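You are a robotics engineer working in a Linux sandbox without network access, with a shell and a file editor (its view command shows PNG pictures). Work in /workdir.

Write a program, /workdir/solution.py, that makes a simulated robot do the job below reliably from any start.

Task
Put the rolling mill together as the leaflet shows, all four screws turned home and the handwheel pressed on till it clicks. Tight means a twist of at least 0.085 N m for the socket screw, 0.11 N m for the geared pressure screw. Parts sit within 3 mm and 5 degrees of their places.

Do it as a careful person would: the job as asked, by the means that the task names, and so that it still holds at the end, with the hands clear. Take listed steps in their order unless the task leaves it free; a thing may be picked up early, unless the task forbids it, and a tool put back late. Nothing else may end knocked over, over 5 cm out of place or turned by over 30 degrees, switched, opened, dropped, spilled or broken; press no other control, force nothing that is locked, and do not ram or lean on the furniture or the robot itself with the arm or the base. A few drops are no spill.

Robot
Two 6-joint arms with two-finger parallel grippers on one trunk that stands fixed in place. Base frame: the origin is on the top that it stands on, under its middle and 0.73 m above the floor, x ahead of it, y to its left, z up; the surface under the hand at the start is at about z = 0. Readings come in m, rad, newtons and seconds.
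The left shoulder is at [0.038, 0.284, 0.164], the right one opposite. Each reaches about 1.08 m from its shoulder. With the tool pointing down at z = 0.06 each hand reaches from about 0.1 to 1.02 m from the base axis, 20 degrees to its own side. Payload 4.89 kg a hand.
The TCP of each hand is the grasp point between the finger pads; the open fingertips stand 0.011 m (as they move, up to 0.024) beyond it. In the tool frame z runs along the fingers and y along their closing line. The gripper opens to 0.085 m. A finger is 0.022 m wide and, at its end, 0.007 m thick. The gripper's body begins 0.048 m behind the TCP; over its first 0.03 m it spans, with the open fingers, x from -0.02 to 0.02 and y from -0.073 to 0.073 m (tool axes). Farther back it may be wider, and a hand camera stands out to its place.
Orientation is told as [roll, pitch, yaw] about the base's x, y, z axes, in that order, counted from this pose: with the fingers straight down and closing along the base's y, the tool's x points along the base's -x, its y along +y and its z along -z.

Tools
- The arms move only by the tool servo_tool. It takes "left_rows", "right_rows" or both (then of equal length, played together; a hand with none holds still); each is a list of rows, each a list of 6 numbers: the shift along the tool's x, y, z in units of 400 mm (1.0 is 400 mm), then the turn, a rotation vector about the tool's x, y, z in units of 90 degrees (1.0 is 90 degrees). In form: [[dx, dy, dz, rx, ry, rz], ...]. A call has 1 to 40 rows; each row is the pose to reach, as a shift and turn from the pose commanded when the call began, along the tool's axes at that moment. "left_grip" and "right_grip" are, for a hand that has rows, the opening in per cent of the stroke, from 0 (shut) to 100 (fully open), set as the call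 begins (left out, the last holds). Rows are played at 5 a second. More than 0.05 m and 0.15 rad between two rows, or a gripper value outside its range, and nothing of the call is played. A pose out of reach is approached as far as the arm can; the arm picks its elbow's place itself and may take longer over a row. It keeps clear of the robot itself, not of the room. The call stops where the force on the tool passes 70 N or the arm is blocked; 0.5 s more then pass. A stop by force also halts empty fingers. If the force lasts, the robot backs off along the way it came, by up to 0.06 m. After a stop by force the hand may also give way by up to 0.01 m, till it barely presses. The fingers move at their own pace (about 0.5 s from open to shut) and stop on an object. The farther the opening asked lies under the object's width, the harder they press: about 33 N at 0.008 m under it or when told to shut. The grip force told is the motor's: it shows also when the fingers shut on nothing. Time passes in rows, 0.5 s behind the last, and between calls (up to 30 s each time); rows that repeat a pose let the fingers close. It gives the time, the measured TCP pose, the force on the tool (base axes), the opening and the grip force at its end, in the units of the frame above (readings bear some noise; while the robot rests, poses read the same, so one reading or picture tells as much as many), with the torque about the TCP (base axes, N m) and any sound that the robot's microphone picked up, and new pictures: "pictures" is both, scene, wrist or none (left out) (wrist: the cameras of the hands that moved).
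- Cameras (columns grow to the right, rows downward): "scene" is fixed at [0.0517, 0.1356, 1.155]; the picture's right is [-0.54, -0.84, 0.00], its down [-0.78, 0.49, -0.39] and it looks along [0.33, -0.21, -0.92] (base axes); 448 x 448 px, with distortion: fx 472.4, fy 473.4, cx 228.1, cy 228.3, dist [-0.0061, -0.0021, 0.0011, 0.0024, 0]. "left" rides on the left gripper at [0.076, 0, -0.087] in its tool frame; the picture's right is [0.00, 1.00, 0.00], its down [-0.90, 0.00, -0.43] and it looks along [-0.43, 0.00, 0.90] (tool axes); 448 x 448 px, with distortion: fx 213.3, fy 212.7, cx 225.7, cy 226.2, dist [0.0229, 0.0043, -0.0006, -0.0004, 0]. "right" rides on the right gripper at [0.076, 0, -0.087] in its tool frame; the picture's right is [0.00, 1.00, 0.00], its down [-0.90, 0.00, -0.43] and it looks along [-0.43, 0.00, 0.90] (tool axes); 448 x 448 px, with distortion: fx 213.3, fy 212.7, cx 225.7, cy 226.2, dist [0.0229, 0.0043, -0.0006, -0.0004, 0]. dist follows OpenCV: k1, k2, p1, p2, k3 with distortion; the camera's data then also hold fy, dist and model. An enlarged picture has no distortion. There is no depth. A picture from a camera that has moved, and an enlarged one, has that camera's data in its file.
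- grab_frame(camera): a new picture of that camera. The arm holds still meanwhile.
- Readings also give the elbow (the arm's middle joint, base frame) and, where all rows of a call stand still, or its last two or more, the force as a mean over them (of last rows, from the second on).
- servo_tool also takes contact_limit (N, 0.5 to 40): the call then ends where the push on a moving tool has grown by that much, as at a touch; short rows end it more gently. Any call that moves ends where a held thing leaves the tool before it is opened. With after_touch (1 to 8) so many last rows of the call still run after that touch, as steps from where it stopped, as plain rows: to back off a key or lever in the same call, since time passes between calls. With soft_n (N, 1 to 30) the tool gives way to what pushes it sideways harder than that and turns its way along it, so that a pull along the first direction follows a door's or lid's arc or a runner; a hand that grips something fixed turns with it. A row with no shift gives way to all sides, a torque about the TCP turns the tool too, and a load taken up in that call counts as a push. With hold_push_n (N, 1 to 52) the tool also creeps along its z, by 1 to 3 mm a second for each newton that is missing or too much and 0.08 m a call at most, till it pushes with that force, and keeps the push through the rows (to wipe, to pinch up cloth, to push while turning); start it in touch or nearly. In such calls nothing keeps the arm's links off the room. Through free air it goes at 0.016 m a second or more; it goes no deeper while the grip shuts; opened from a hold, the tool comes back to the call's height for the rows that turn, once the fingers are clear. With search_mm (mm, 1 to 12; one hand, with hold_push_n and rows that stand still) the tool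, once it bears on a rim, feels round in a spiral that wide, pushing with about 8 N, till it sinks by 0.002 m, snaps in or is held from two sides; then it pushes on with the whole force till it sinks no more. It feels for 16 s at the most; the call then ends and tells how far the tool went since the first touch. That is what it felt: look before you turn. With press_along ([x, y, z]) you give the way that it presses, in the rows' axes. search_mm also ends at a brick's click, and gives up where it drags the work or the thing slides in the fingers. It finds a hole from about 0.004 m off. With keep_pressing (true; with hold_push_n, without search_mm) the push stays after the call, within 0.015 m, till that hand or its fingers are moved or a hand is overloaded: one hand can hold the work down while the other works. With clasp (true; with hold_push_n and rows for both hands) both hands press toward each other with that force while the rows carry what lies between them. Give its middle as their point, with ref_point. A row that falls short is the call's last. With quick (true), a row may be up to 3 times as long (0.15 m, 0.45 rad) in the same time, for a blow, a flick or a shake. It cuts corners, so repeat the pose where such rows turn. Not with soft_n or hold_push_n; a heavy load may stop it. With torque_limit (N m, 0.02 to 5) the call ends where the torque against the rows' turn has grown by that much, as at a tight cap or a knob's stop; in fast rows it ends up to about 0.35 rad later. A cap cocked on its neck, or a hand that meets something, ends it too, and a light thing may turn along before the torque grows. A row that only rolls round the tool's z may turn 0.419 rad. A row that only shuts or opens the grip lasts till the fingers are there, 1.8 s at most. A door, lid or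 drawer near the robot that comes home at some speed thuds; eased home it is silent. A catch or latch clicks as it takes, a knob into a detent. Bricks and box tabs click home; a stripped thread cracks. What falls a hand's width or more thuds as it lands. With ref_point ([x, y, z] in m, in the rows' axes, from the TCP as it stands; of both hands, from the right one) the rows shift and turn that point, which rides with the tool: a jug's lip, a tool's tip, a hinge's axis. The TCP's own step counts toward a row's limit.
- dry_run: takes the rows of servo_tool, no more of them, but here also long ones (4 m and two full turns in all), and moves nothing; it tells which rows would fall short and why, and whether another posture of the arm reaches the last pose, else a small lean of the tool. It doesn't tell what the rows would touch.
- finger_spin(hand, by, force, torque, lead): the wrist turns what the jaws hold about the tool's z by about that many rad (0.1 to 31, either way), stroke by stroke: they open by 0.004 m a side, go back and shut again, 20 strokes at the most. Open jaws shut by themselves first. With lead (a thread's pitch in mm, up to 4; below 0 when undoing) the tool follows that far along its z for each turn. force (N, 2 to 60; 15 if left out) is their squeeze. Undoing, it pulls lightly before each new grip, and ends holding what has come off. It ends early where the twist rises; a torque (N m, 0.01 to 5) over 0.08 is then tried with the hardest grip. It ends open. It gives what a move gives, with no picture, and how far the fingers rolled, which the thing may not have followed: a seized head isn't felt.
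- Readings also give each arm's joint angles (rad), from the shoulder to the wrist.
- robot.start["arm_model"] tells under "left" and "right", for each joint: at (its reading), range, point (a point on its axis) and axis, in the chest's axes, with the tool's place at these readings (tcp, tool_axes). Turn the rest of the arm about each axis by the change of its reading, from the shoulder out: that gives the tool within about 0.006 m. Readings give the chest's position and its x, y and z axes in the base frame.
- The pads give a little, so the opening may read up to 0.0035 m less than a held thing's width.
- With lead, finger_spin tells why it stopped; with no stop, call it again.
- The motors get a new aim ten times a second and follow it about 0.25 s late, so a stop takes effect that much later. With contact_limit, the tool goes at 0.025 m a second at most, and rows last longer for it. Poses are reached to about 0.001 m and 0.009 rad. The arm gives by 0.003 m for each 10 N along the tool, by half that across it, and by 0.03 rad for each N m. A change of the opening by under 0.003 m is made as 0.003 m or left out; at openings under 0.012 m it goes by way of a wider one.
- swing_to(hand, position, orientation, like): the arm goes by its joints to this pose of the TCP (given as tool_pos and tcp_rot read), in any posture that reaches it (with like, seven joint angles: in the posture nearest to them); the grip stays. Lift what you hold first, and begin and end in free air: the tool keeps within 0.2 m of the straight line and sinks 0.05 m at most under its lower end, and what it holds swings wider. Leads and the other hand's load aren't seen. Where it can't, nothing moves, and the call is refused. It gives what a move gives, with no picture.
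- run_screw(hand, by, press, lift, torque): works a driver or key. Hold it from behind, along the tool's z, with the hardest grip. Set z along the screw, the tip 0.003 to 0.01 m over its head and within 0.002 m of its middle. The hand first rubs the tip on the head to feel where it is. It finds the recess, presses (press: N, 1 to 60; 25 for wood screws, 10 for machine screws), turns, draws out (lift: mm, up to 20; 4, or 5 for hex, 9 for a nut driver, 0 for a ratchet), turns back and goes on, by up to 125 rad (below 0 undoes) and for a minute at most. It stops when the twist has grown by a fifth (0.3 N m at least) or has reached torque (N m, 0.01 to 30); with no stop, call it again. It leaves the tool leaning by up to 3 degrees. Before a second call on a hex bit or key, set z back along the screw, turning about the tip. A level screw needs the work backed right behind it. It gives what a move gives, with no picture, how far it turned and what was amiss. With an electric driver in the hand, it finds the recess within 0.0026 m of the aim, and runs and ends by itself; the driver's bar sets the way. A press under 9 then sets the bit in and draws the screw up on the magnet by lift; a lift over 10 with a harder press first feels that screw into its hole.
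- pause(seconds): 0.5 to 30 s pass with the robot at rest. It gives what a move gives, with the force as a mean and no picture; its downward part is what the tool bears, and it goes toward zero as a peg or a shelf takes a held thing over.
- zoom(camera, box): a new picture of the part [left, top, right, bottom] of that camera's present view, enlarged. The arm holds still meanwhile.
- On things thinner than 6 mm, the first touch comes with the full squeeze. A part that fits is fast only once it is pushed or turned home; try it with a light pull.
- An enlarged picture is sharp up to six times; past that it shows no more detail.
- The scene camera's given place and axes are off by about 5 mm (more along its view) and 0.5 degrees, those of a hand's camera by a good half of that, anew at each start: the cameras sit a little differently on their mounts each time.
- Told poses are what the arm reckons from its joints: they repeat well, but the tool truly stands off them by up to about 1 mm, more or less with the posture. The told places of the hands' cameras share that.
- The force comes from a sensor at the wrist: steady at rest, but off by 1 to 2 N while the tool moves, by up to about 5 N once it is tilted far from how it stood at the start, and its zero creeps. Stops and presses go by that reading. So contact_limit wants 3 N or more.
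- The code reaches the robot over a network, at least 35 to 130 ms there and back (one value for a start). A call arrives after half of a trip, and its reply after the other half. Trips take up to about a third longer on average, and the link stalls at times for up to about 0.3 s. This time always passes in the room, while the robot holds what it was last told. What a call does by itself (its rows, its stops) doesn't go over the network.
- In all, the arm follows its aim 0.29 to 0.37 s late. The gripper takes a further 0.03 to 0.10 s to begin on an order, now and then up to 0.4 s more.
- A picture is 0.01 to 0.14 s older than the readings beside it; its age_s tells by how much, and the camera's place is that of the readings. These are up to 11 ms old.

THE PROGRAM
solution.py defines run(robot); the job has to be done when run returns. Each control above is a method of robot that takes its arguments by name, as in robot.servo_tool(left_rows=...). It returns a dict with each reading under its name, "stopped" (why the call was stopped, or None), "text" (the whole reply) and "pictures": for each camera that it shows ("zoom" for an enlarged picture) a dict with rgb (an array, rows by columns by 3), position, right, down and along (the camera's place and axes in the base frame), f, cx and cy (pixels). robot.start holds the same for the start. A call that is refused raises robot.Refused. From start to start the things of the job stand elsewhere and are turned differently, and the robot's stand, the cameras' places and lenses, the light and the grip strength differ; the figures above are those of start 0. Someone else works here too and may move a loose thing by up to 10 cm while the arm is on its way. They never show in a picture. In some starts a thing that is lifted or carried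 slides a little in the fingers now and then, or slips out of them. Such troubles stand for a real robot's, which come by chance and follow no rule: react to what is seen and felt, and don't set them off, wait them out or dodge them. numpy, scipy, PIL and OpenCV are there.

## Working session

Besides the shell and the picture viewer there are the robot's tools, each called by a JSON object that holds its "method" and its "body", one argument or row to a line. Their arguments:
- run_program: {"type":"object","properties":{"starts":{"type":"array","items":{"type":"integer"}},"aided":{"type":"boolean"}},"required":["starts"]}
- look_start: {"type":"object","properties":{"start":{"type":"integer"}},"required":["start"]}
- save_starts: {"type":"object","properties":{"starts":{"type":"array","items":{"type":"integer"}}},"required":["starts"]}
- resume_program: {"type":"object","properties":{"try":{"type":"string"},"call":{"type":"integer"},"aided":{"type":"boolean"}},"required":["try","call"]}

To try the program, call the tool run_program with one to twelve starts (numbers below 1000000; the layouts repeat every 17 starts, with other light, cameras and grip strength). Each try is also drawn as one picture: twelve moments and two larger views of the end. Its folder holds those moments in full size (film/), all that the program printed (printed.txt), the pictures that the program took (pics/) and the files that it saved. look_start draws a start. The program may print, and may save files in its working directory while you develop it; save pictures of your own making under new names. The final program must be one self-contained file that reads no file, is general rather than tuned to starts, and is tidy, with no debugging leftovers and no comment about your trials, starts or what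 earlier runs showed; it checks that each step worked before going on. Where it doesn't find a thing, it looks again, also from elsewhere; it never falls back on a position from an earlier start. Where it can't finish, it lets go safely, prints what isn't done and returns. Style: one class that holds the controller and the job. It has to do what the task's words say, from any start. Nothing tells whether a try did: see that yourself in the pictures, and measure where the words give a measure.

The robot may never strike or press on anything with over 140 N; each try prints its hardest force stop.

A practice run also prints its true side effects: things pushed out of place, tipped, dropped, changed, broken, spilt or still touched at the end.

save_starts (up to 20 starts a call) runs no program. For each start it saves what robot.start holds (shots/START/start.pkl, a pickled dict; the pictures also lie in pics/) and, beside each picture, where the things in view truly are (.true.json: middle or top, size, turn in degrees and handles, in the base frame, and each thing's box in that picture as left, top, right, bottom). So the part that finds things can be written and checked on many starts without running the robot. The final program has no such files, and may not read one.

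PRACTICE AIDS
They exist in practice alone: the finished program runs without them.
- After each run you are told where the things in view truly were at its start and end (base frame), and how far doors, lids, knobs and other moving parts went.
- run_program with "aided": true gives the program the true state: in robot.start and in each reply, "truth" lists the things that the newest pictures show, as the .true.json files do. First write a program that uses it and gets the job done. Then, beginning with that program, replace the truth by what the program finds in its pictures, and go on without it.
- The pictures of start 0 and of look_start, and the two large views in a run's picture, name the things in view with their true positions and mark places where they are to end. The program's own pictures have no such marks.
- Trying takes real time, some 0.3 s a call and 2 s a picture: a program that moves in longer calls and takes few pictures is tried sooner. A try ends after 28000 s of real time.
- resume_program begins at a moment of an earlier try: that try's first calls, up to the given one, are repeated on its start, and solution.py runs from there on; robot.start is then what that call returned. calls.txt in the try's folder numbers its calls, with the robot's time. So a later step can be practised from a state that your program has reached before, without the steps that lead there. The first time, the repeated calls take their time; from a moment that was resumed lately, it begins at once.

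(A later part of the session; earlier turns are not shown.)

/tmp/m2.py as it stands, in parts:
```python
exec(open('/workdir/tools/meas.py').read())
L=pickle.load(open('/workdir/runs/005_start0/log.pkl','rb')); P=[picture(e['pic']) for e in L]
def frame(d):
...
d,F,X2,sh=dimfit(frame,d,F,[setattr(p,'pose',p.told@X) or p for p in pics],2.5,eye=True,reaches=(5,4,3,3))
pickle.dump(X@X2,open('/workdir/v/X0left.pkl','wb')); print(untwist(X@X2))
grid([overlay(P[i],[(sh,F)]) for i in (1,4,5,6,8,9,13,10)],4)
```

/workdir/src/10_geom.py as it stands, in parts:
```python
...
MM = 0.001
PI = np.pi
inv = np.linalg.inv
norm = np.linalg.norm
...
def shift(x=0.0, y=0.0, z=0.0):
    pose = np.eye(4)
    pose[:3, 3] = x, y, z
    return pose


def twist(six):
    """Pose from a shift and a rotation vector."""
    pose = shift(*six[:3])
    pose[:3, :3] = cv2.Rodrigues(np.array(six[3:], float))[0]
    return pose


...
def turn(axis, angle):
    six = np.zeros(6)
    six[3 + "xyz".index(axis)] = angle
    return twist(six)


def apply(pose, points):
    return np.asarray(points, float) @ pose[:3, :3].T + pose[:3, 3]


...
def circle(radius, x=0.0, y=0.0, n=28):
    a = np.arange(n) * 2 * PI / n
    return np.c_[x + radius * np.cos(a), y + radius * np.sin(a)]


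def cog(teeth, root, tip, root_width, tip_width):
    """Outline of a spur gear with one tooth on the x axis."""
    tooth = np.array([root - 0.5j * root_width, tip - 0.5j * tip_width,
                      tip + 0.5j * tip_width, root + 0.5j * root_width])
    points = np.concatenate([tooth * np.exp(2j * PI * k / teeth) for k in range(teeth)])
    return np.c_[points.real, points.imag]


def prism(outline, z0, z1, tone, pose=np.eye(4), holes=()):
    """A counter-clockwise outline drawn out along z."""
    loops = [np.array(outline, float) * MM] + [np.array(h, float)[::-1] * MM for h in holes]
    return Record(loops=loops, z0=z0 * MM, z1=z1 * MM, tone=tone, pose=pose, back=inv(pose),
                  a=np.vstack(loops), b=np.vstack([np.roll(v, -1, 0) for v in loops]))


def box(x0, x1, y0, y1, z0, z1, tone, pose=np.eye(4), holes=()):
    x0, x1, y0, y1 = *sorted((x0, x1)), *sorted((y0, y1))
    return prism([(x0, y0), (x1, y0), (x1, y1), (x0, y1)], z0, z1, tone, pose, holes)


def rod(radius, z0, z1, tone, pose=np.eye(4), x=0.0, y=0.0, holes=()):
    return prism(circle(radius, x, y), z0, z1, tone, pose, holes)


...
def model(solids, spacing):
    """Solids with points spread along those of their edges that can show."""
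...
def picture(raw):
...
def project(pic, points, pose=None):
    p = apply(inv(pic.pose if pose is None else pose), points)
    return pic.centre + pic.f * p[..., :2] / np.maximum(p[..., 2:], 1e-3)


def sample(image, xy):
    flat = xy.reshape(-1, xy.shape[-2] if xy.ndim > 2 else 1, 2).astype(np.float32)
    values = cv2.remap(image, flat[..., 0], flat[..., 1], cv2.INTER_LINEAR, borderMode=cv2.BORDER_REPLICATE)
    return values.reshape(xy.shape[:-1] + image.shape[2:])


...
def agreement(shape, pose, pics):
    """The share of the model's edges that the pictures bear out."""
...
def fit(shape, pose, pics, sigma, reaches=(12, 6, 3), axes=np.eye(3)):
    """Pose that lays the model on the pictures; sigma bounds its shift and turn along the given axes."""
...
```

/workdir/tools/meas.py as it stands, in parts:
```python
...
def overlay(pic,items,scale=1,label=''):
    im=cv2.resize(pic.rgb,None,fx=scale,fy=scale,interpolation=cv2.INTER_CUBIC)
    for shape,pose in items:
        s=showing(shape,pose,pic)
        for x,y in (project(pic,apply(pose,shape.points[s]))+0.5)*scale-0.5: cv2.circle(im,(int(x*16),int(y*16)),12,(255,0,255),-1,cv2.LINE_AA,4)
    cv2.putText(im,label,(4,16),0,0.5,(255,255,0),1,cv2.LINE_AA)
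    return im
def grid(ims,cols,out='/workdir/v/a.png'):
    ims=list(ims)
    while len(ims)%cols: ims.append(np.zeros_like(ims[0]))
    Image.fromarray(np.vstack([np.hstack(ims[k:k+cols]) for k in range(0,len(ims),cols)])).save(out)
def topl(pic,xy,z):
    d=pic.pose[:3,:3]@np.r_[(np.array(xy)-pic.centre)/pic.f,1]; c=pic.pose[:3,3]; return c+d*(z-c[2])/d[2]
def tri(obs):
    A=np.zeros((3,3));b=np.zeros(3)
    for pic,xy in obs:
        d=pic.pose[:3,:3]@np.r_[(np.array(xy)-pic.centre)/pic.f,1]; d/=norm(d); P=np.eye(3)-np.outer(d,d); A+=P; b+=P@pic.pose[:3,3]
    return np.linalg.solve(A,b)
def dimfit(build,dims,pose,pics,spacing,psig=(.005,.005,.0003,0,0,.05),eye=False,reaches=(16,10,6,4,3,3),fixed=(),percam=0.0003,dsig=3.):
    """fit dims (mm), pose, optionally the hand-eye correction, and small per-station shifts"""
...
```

```bash
cd /workdir; cat > /tmp/m4.py <<'E'
exec(open('/workdir/tools/meas.py').read())
L=pickle.load(open('/workdir/runs/007_start0/log.pkl','rb')); P=[picture(e['pic']) for e in L]
L5=pickle.load(open('/workdir/runs/005_start0/log.pkl','rb')); Q=[picture(e['pic']) for e in L5]
exec(open('/tmp/m2.py').read().split('\n',2)[2].split('idx=')[0])
dims={'bx': 54.71, 'by0': 69.53, 'by1': 99.78, 'bz': 10.11, 'tx': 29.95, 'tz': 33.16, 'y0': 38.26, 'y1': 55.66, 'x0': 13.66, 'x1': 35.7, 'fz': 47.48, 'H': 126.81, 'hr': 2.98, 'px': 24.97, 'py': 47.01, 'pr': 2.99, 'pz': 134.99, 'pr2': 1.6, 'pz2': 136, 'rx': 33.24, 'rx0': 28.12, 'ry0': 84.61, 'ry1': 89.7, 'rz': 13.34}
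d,F,X,sh=dimfit(frame,dims,shift(0.378,-0.0805,0),[P[i] for i in (0,1,4,5)],2.5,eye=True,fixed=list(dims))
pickle.dump(X,open('/workdir/v/X0right.pkl','wb'))
XL=pickle.load(open('/workdir/v/X0left.pkl','rb'))
def reset():
    for p,e in zip(P+Q,L+L5): p.pose=p.told@(XL if e['h']=='left' else X)
ims=[]; reset()
def bridge(d):
    s=[box(-d.w,d.w,-d.y0,d.y0,0,d.h,'b'),rod(d.cr,d.h,d.cz,'s'),rod(d.pr,d.cz,d.pz,'s')]
    for a in(-1,1): s.append(box(-d.x1,d.x1,a*d.y0,a*d.y1,0,d.h,'b',holes=[circle(d.r0,0,a*d.gy),circle(d.r1,a*d.px,a*d.py),circle(d.r2,-a*d.px,a*d.py)]))
    return s
pics=[P[i] for i in (7,8,11,12,13,17)]
d,F,_,sh=dimfit(bridge,dict(w=15,y0=38,y1=56,x1=36,h=10,cr=7.5,cz=22,pr=3.5,pz=39,r0=4,gy=47,r1=3.3,r2=3.3,px=25,py=47),shift(0.197,-0.094,0)@turn('z',np.radians(166-90)),pics,1.5,psig=(.005,.005,0,0,0,.05))
ims+=[overlay(p,[(sh,F)]) for p in (pics[1],pics[5])]
def gs(d): return [prism(cog(20,d.gr,d.gt,d.w0,d.w1),d.z0,d.z1,'g'),rod(d.br,d.z1,d.bz,'g'),rod(d.r,0,d.z0,'s')]
pics=[Q[i] for i in (12,16,38,0,3,9,6)]+[P[3],P[6]]
best=None
dd=dict(gr=19.8,gt=22.6,w0=4,w1=2,z0=31,z1=39.5,br=7,bz=41.5,r=4)
def phase(build,dd,P0,pics,per,n=9):
    sh=model(build(Record(**dd)),1.5); c=[]
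    for a in np.arange(n)*per/n:
        F=fit(sh,P0@turn('z',a),pics,[.003,.003,.002,0,0,.03]); c.append((agreement(sh,F,pics),a,F))
    return max(c,key=lambda t:t[0])[2]
F=phase(gs,dd,shift(0.31,-0.074,0),pics[:2],PI/10); F[2,3]=0
d,F,_,sh=dimfit(gs,dd,F,pics,1.2,psig=(.005,.005,0,0,0,.05),reaches=(12,8,5,3,3))
ims+=[overlay(p,[(sh,F)]) for p in (pics[0],pics[2])]
BAR=turn('y',PI/2)
def tee(d): return [prism(cog(20,d.gr,d.gt,d.w0,d.w1),0,d.z1,'s',turn('z',d.ph/20)),rod(d.hr,d.z1,d.hz,'s'),rod(d.r,-d.l,d.l,'s',shift(0,0,d.bz*MM)@BAR)]
pics=[Q[i] for i in (49,52,62)]+[P[24],P[27],P[31]]
dd=dict(gr=19.8,gt=22.6,w0=4,w1=2,z1=10,hr=8,hz=41,r=3,l=35,bz=35,ph=0)
d,F,_,sh=dimfit(tee,dd,shift(0.397,-0.439,0.006)@turn('z',np.radians(-169)),pics,1.2,psig=(.005,.005,0,0,0,.05),reaches=(16,12,8,5,3,3))
ims+=[overlay(p,[(sh,F)]) for p in (pics[0],pics[1])]
AX=turn('x',-PI/2)
def hw(d): return [rod(d.R,0,d.t,'k',AX,holes=[circle(d.Ri)]),rod(d.hr,d.h0,d.h1,'k',AX,holes=[circle(d.b)])]
pics=[Q[i] for i in (54,56,57,58,59,60)]+[P[23],P[26],P[30]]
d,F,_,sh=dimfit(hw,dict(R=47,Ri=37,t=12,hr=12,h0=0,h1=20,b=6.5),shift(0.462,-0.302,0.053)@turn('z',np.radians(1)),pics,1.5,psig=(.005,.005,0.003,0.03,0,.05),reaches=(20,12,8,5,3,3))
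ims+=[overlay(p,[(sh,F)]) for p in (pics[1],pics[3],pics[4])]
def sc(d): return [rod(d.r,0,d.l,'k'),rod(d.R,d.l,d.L,'k')]
pics=[P[i] for i in (9,14,18)]
a=tri([(P[9],(1508-1344,279)),(P[14],(1130-896,775-448))]); b=tri([(P[9],(1697-1344,200)),(P[14],(1194-896,545-448))]); z=(b-a)/norm(b-a)
F=shift(*a)@twist(np.r_[0,0,0,Rotation.align_vectors([z],[[0,0,1]])[0].as_rotvec()])
d,F,_,sh=dimfit(sc,dict(r=2.8,l=20,R=5,L=26),F,pics,1.0,psig=(.005,.005,0.003,0.1,0.1,.1),reaches=(12,8,5,3,3)); print(F[:3,2:].T)
ims+=[overlay(p,[(sh,F)]) for p in pics[:1]]
grid(ims,5)
# gripper on a grid
reset(); G=[]
for i,plane in ((34,'y'),(37,'y'),(40,'y'),(45,'x')):
    s=2.6; u,v=np.meshgrid((np.arange(600)-300)/s,30-np.arange(640)/s)
    pts=np.stack([np.full_like(u,11),u,v] if plane=='y' else [u,u*0,v],-1)*MM
    im=sample(P[i].rgb,project(P[i],apply(L[i]['other'],pts))); im=(255*(im/255.)**0.55).astype(np.uint8)
    for k in range(-100,101,20): cv2.line(im,(int(300+k*s),0),(int(300+k*s),639),(0,255,255),1); cv2.putText(im,str(k),(int(300+k*s)+1,10),0,0.35,(255,255,0))
    for k in range(-200,31,20): cv2.line(im,(0,int((30-k)*s)),(599,int((30-k)*s)),(0,255,255),1); cv2.putText(im,str(k),(1,int((30-k)*s)-1),0,0.35,(255,255,0))
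    G.append(im)
grid(G,2,'/workdir/v/b.png')
E
time python3 /tmp/m4.py
```

```text
{'bx': 54.71, 'by0': 69.53, 'by1': 99.78, 'bz': 10.11, 'tx': 29.95, 'tz': 33.16, 'y0': 38.26, 'y1': 55.66, 'x0': 13.66, 'x1': 35.7, 'fz': 47.48, 'H': 126.81, 'hr': 2.98, 'px': 24.97, 'py': 47.01, 'pr': 2.99, 'pz': 134.99, 'pr2': 1.6, 'pz2': 136.0, 'rx': 33.24, 'rx0': 28.12, 'ry0': 84.61, 'ry1': 89.7, 'rz': 13.34}
pose [ 0.3769 -0.0795  0.0002  0.      0.     -0.0061] eye [-0.0012  0.0007  0.0025  0.0068 -0.0007 -0.0054] agree 0.63 station shifts mm [0.613  0.3608 0.2265]
{'w': 15.74, 'y0': 38.02, 'y1': 56.11, 'x1': 36.02, 'h': 11.77, 'cr': 8.11, 'cz': 23.83, 'pr': 3.98, 'pz': 38.3, 'r0': 4.2, 'gy': 47.08, 'r1': 3.37, 'r2': 3.38, 'px': 25.03, 'py': 47.08}
pose [ 0.1955 -0.0935  0.      0.      0.      1.3236] eye [0. 0. 0. 0. 0. 0.] agree 0.741 station shifts mm [0.2589 1.4923 0.5915]
{'gr': 21.61, 'gt': 24.61, 'w0': 4.05, 'w1': 2.06, 'z0': 30.38, 'z1': 40.33, 'br': 8.01, 'bz': 42.22, 'r': 3.84}
pose [ 0.3101 -0.0741  0.      0.      0.      0.02  ] eye [0. 0. 0. 0. 0. 0.] agree 0.612 station shifts mm [1.2065 0.7524 0.4656]
{'gr': 21.69, 'gt': 24.78, 'w0': 6.49, 'w1': 0.01, 'z1': 8.97, 'hr': 8.39, 'hz': 40.85, 'r': 1.53, 'l': 34.86, 'bz': 35.22, 'ph': 1.47}
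pose [ 0.3954 -0.4381  0.006  -0.     -0.     -2.9487] eye [0. 0. 0. 0. 0. 0.] agree 0.322 station shifts mm [0.5498 0.3636 0.2168]
{'R': 47.08, 'Ri': 37.11, 't': 11.89, 'hr': 12.0, 'h0': -0.01, 'h1': 19.91, 'b': 5.66}
pose [ 0.4618 -0.3015  0.0532  0.0019 -0.      0.0171] eye [0. 0. 0. 0. 0. 0.] agree 0.602 station shifts mm [1.3319 0.5084 0.631 ]
{'r': 2.73, 'l': 20.03, 'R': 4.8, 'L': 26.01}
pose [ 0.2151 -0.1625  0.0017  1.2528  0.7275 -0.0127] eye [0. 0. 0. 0. 0. 0.] agree 0.629 station shifts mm [0.0029 0.0836 0.0181]
[[ 0.4917 -0.8622  0.1218]
 [ 0.2151 -0.1625  0.0017]]
real	0m10.351s
user	0m12.917s
sys	0m0.940s
```

View /workdir/v/a.png

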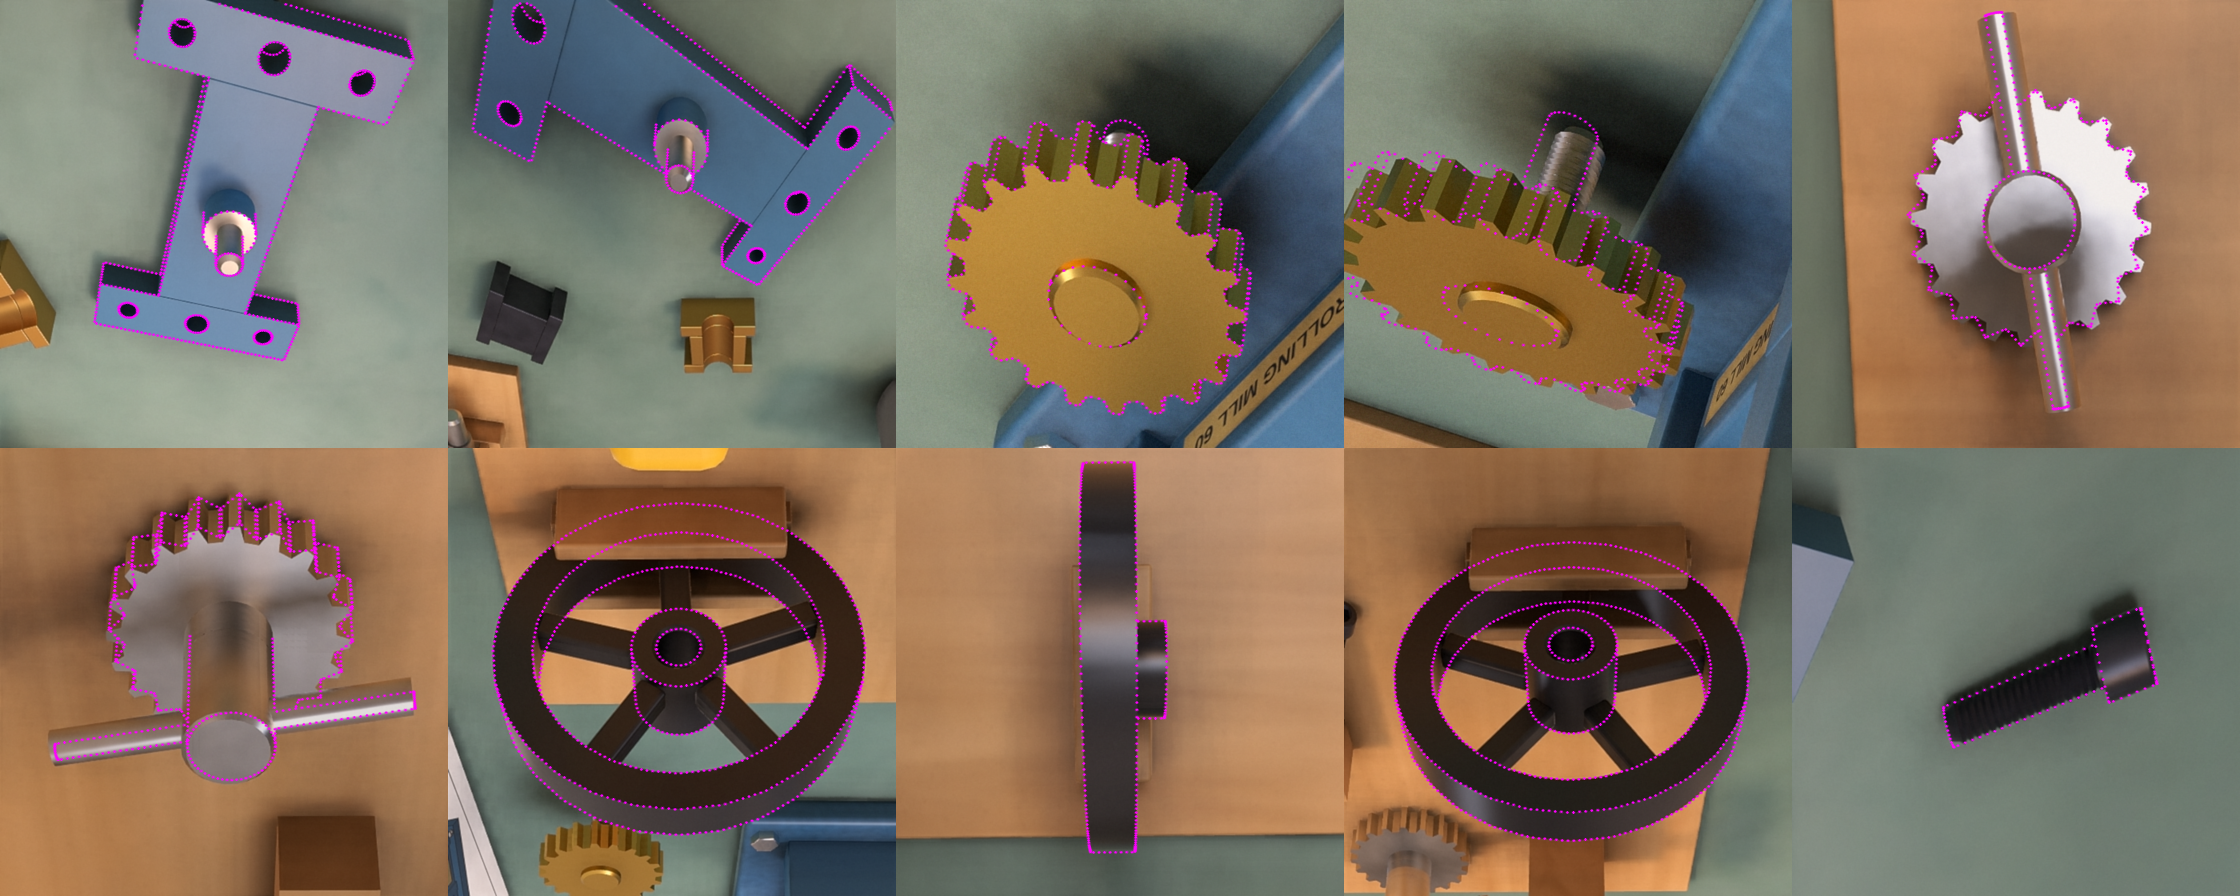

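View /workdir/v/b.png

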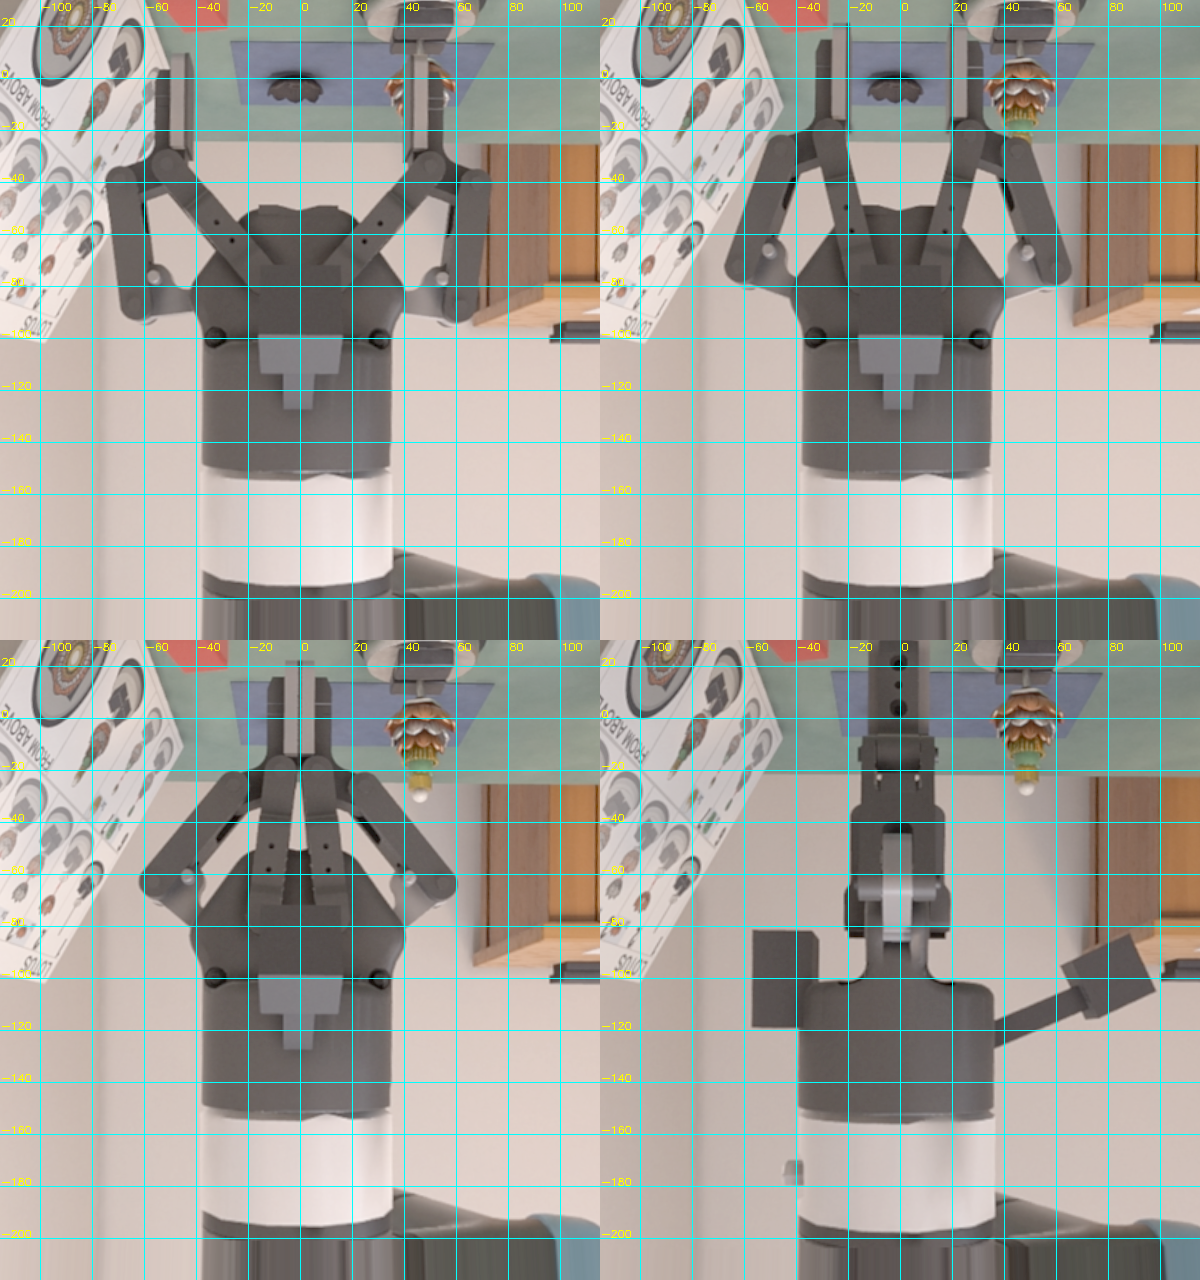

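```bash
cd /workdir
cat > /tmp/m5.py <<'E'
exec(open('/workdir/tools/meas.py').read())
L=pickle.load(open('/workdir/runs/007_start0/log.pkl','rb')); P=[picture(e['pic']) for e in L]
L5=pickle.load(open('/workdir/runs/005_start0/log.pkl','rb')); Q=[picture(e['pic']) for e in L5]
X=pickle.load(open('/workdir/v/X0right.pkl','rb'));XL=pickle.load(open('/workdir/v/X0left.pkl','rb'))
for p,e in zip(P+Q,L+L5): p.pose=p.told@(XL if e['h']=='left' else X)
a=lambda x,y:(P[20],(x,y-1344)); b=lambda x,y:(P[25],(x-448,y-1344)); c=lambda x,y:(P[32],(x-896,y-1344)); e=lambda x,y:(P[33],(x-1344,y-1344))
print('corners',topl(*a(24,1358),.006),topl(*a(125,1688),.006),topl(*a(350,1686),.006),topl(*b(799,1707),.006))
print('rackA holes',tri([a(141,1594),b(763,1549)]),tri([a(241,1594),b(657,1551)]))
print('rackB holes',tri([a(277,1678),b(597,1387)]),tri([a(330,1678),b(521,1388)]))
print('rail ends',tri([a(151,1678),b(782,1382)]),tri([a(206,1676),b(701,1384)]), topl(*b(778,1444),.016), topl(*b(700,1445),.016))
print('key hole',tri([a(382,1481),b(557,1669)]))
print('leaf top left',tri([c(1104,1689),e(1741,1682)]),'bottom left',topl(*e(1699,1493),0),'bottom right',topl(*e(1415,1492),0))
H=tri([c(1104,1689),e(1741,1682)])[2]; print('top right',topl(*e(1366,1680),H))
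def board(d):
    return [box(d.x0,d.x1,d.y0,d.y1,0,6,'o'),box(d.ax0,d.ax1,d.ay0,d.ay1,6,d.az,'o'),box(d.bx0,d.bx1,d.by0,d.by1,6,d.bz,'o'),
      box(d.rx0,d.rx1,d.ry0-d.rw,d.ry0+d.rw,6,d.rz,'o'),box(d.rx0,d.rx1,d.ry1-d.rw,d.ry1+d.rw,6,d.rz,'o'),box(d.kx-d.kw,d.kx+d.kw,d.ky-d.kw,d.ky+d.kw,6,d.kz,'o'),
      box(-d.hx,d.hx,d.hy0-d.hw,d.hy0,6,d.hz,'o'),box(-d.hx,d.hx,d.hy1,d.hy1+d.hw,6,d.hz,'o')]
B=shift(0.462,-0.2955,0)@turn('z',0.017)
for n,p in dict(c0=topl(*a(24,1358),.006),c1=topl(*a(125,1688),.006),c2=topl(*a(350,1686),.006),A=tri([a(141,1594),b(763,1549)]),A2=tri([a(241,1594),b(657,1551)]),Bh=tri([a(277,1678),b(597,1387)]),Bh2=tri([a(330,1678),b(521,1388)]),r=tri([a(151,1678),b(782,1382)]),r2=tri([a(206,1676),b(701,1384)]),k=tri([a(382,1481),b(557,1669)])).items(): print(n,(apply(inv(B),p)*1000).round(1))
pickle.dump(B,open('/tmp/B.pkl','wb'))
# mast and rest
for z in(0,0.05): print('mast base',[topl(P[19],(x-896,y-896),z) for x,y in((1068,1000),(1177,1000),(1122,956))])
print('plate',[topl(P[19],(x-896,y-896),0.164) for x,y in((1043,1080),(1066,1035),(1196,1140))])
R=shift(0.3135,0.156,0)@turn('z',0.0505)
for nm,p in dict(c0=topl(Q[24],(30,993-896),.006),c1=topl(Q[24],(385,974-896),.006),c2=topl(Q[24],(72,1230-896),.006),bar=topl(Q[24],(124,1005-896),.024),bar2=topl(Q[24],(310,994-896),.024),bar3=topl(Q[24],(145,1212-896),.024)).items(): print(nm,(apply(inv(R),p)*1000).round(1))
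E
python3 /tmp/m5.py
```

```text
corners [ 0.515  -0.2185  0.006 ] [ 0.2284 -0.2221  0.006 ] [ 0.2333 -0.4849  0.006 ] [ 0.5109 -0.2154  0.006 ]
rackA holes [ 0.3676 -0.2675  0.0266] [ 0.3695 -0.3529  0.029 ]
rackB holes [ 0.2583 -0.3962  0.0183] [ 0.2591 -0.4526  0.0185]
rail ends [ 0.2534 -0.2592  0.0139] [ 0.2535 -0.3192  0.0108] [ 0.2928 -0.2606  0.016 ] [ 0.2935 -0.32    0.016 ]
key hole [ 0.4623 -0.4371  0.0472]
leaf top left [0.6896 0.0928 0.2642] bottom left [0.541  0.0965 0.    ] bottom right [ 0.5429 -0.3313  0.    ]
top right [ 0.6905 -0.3231  0.2642]
c0 [54.3 76.1  6. ]
c1 [-232.3   77.3    6. ]
c2 [-231.9 -185.5    6. ]
A [-93.9  29.6  26.6]
A2 [-93.5 -55.8  29. ]
Bh [-205.4  -97.2   18.3]
Bh2 [-205.6 -153.7   18.5]
r [-208.    39.9   13.9]
r2 [-208.9  -20.2   10.8]
k [  -2.1 -141.5   47.2]
mast base [array([0.032 , 0.0404, 0.    ]), array([-0.028, -0.043,  0.   ]), array([ 0.0378, -0.0265,  0.    ])]
mast base [array([0.0674, 0.0039, 0.05  ]), array([ 0.0179, -0.0651,  0.05  ]), array([ 0.0723, -0.0514,  0.05  ])]
plate [array([ 0.1179, -0.0315,  0.164 ]), array([ 0.1348, -0.0651,  0.164 ]), array([ 0.0037, -0.0695,  0.164 ])]
c0 [-66.8 -99.3   6. ]
c1 [-66.2  90.5   6. ]
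c2 [ 64.8 -99.6   6. ]
bar [-55.  -46.1  24. ]
bar2 [-55.2  47.6  24. ]
bar3 [ 51.3 -47.5  24. ]
```

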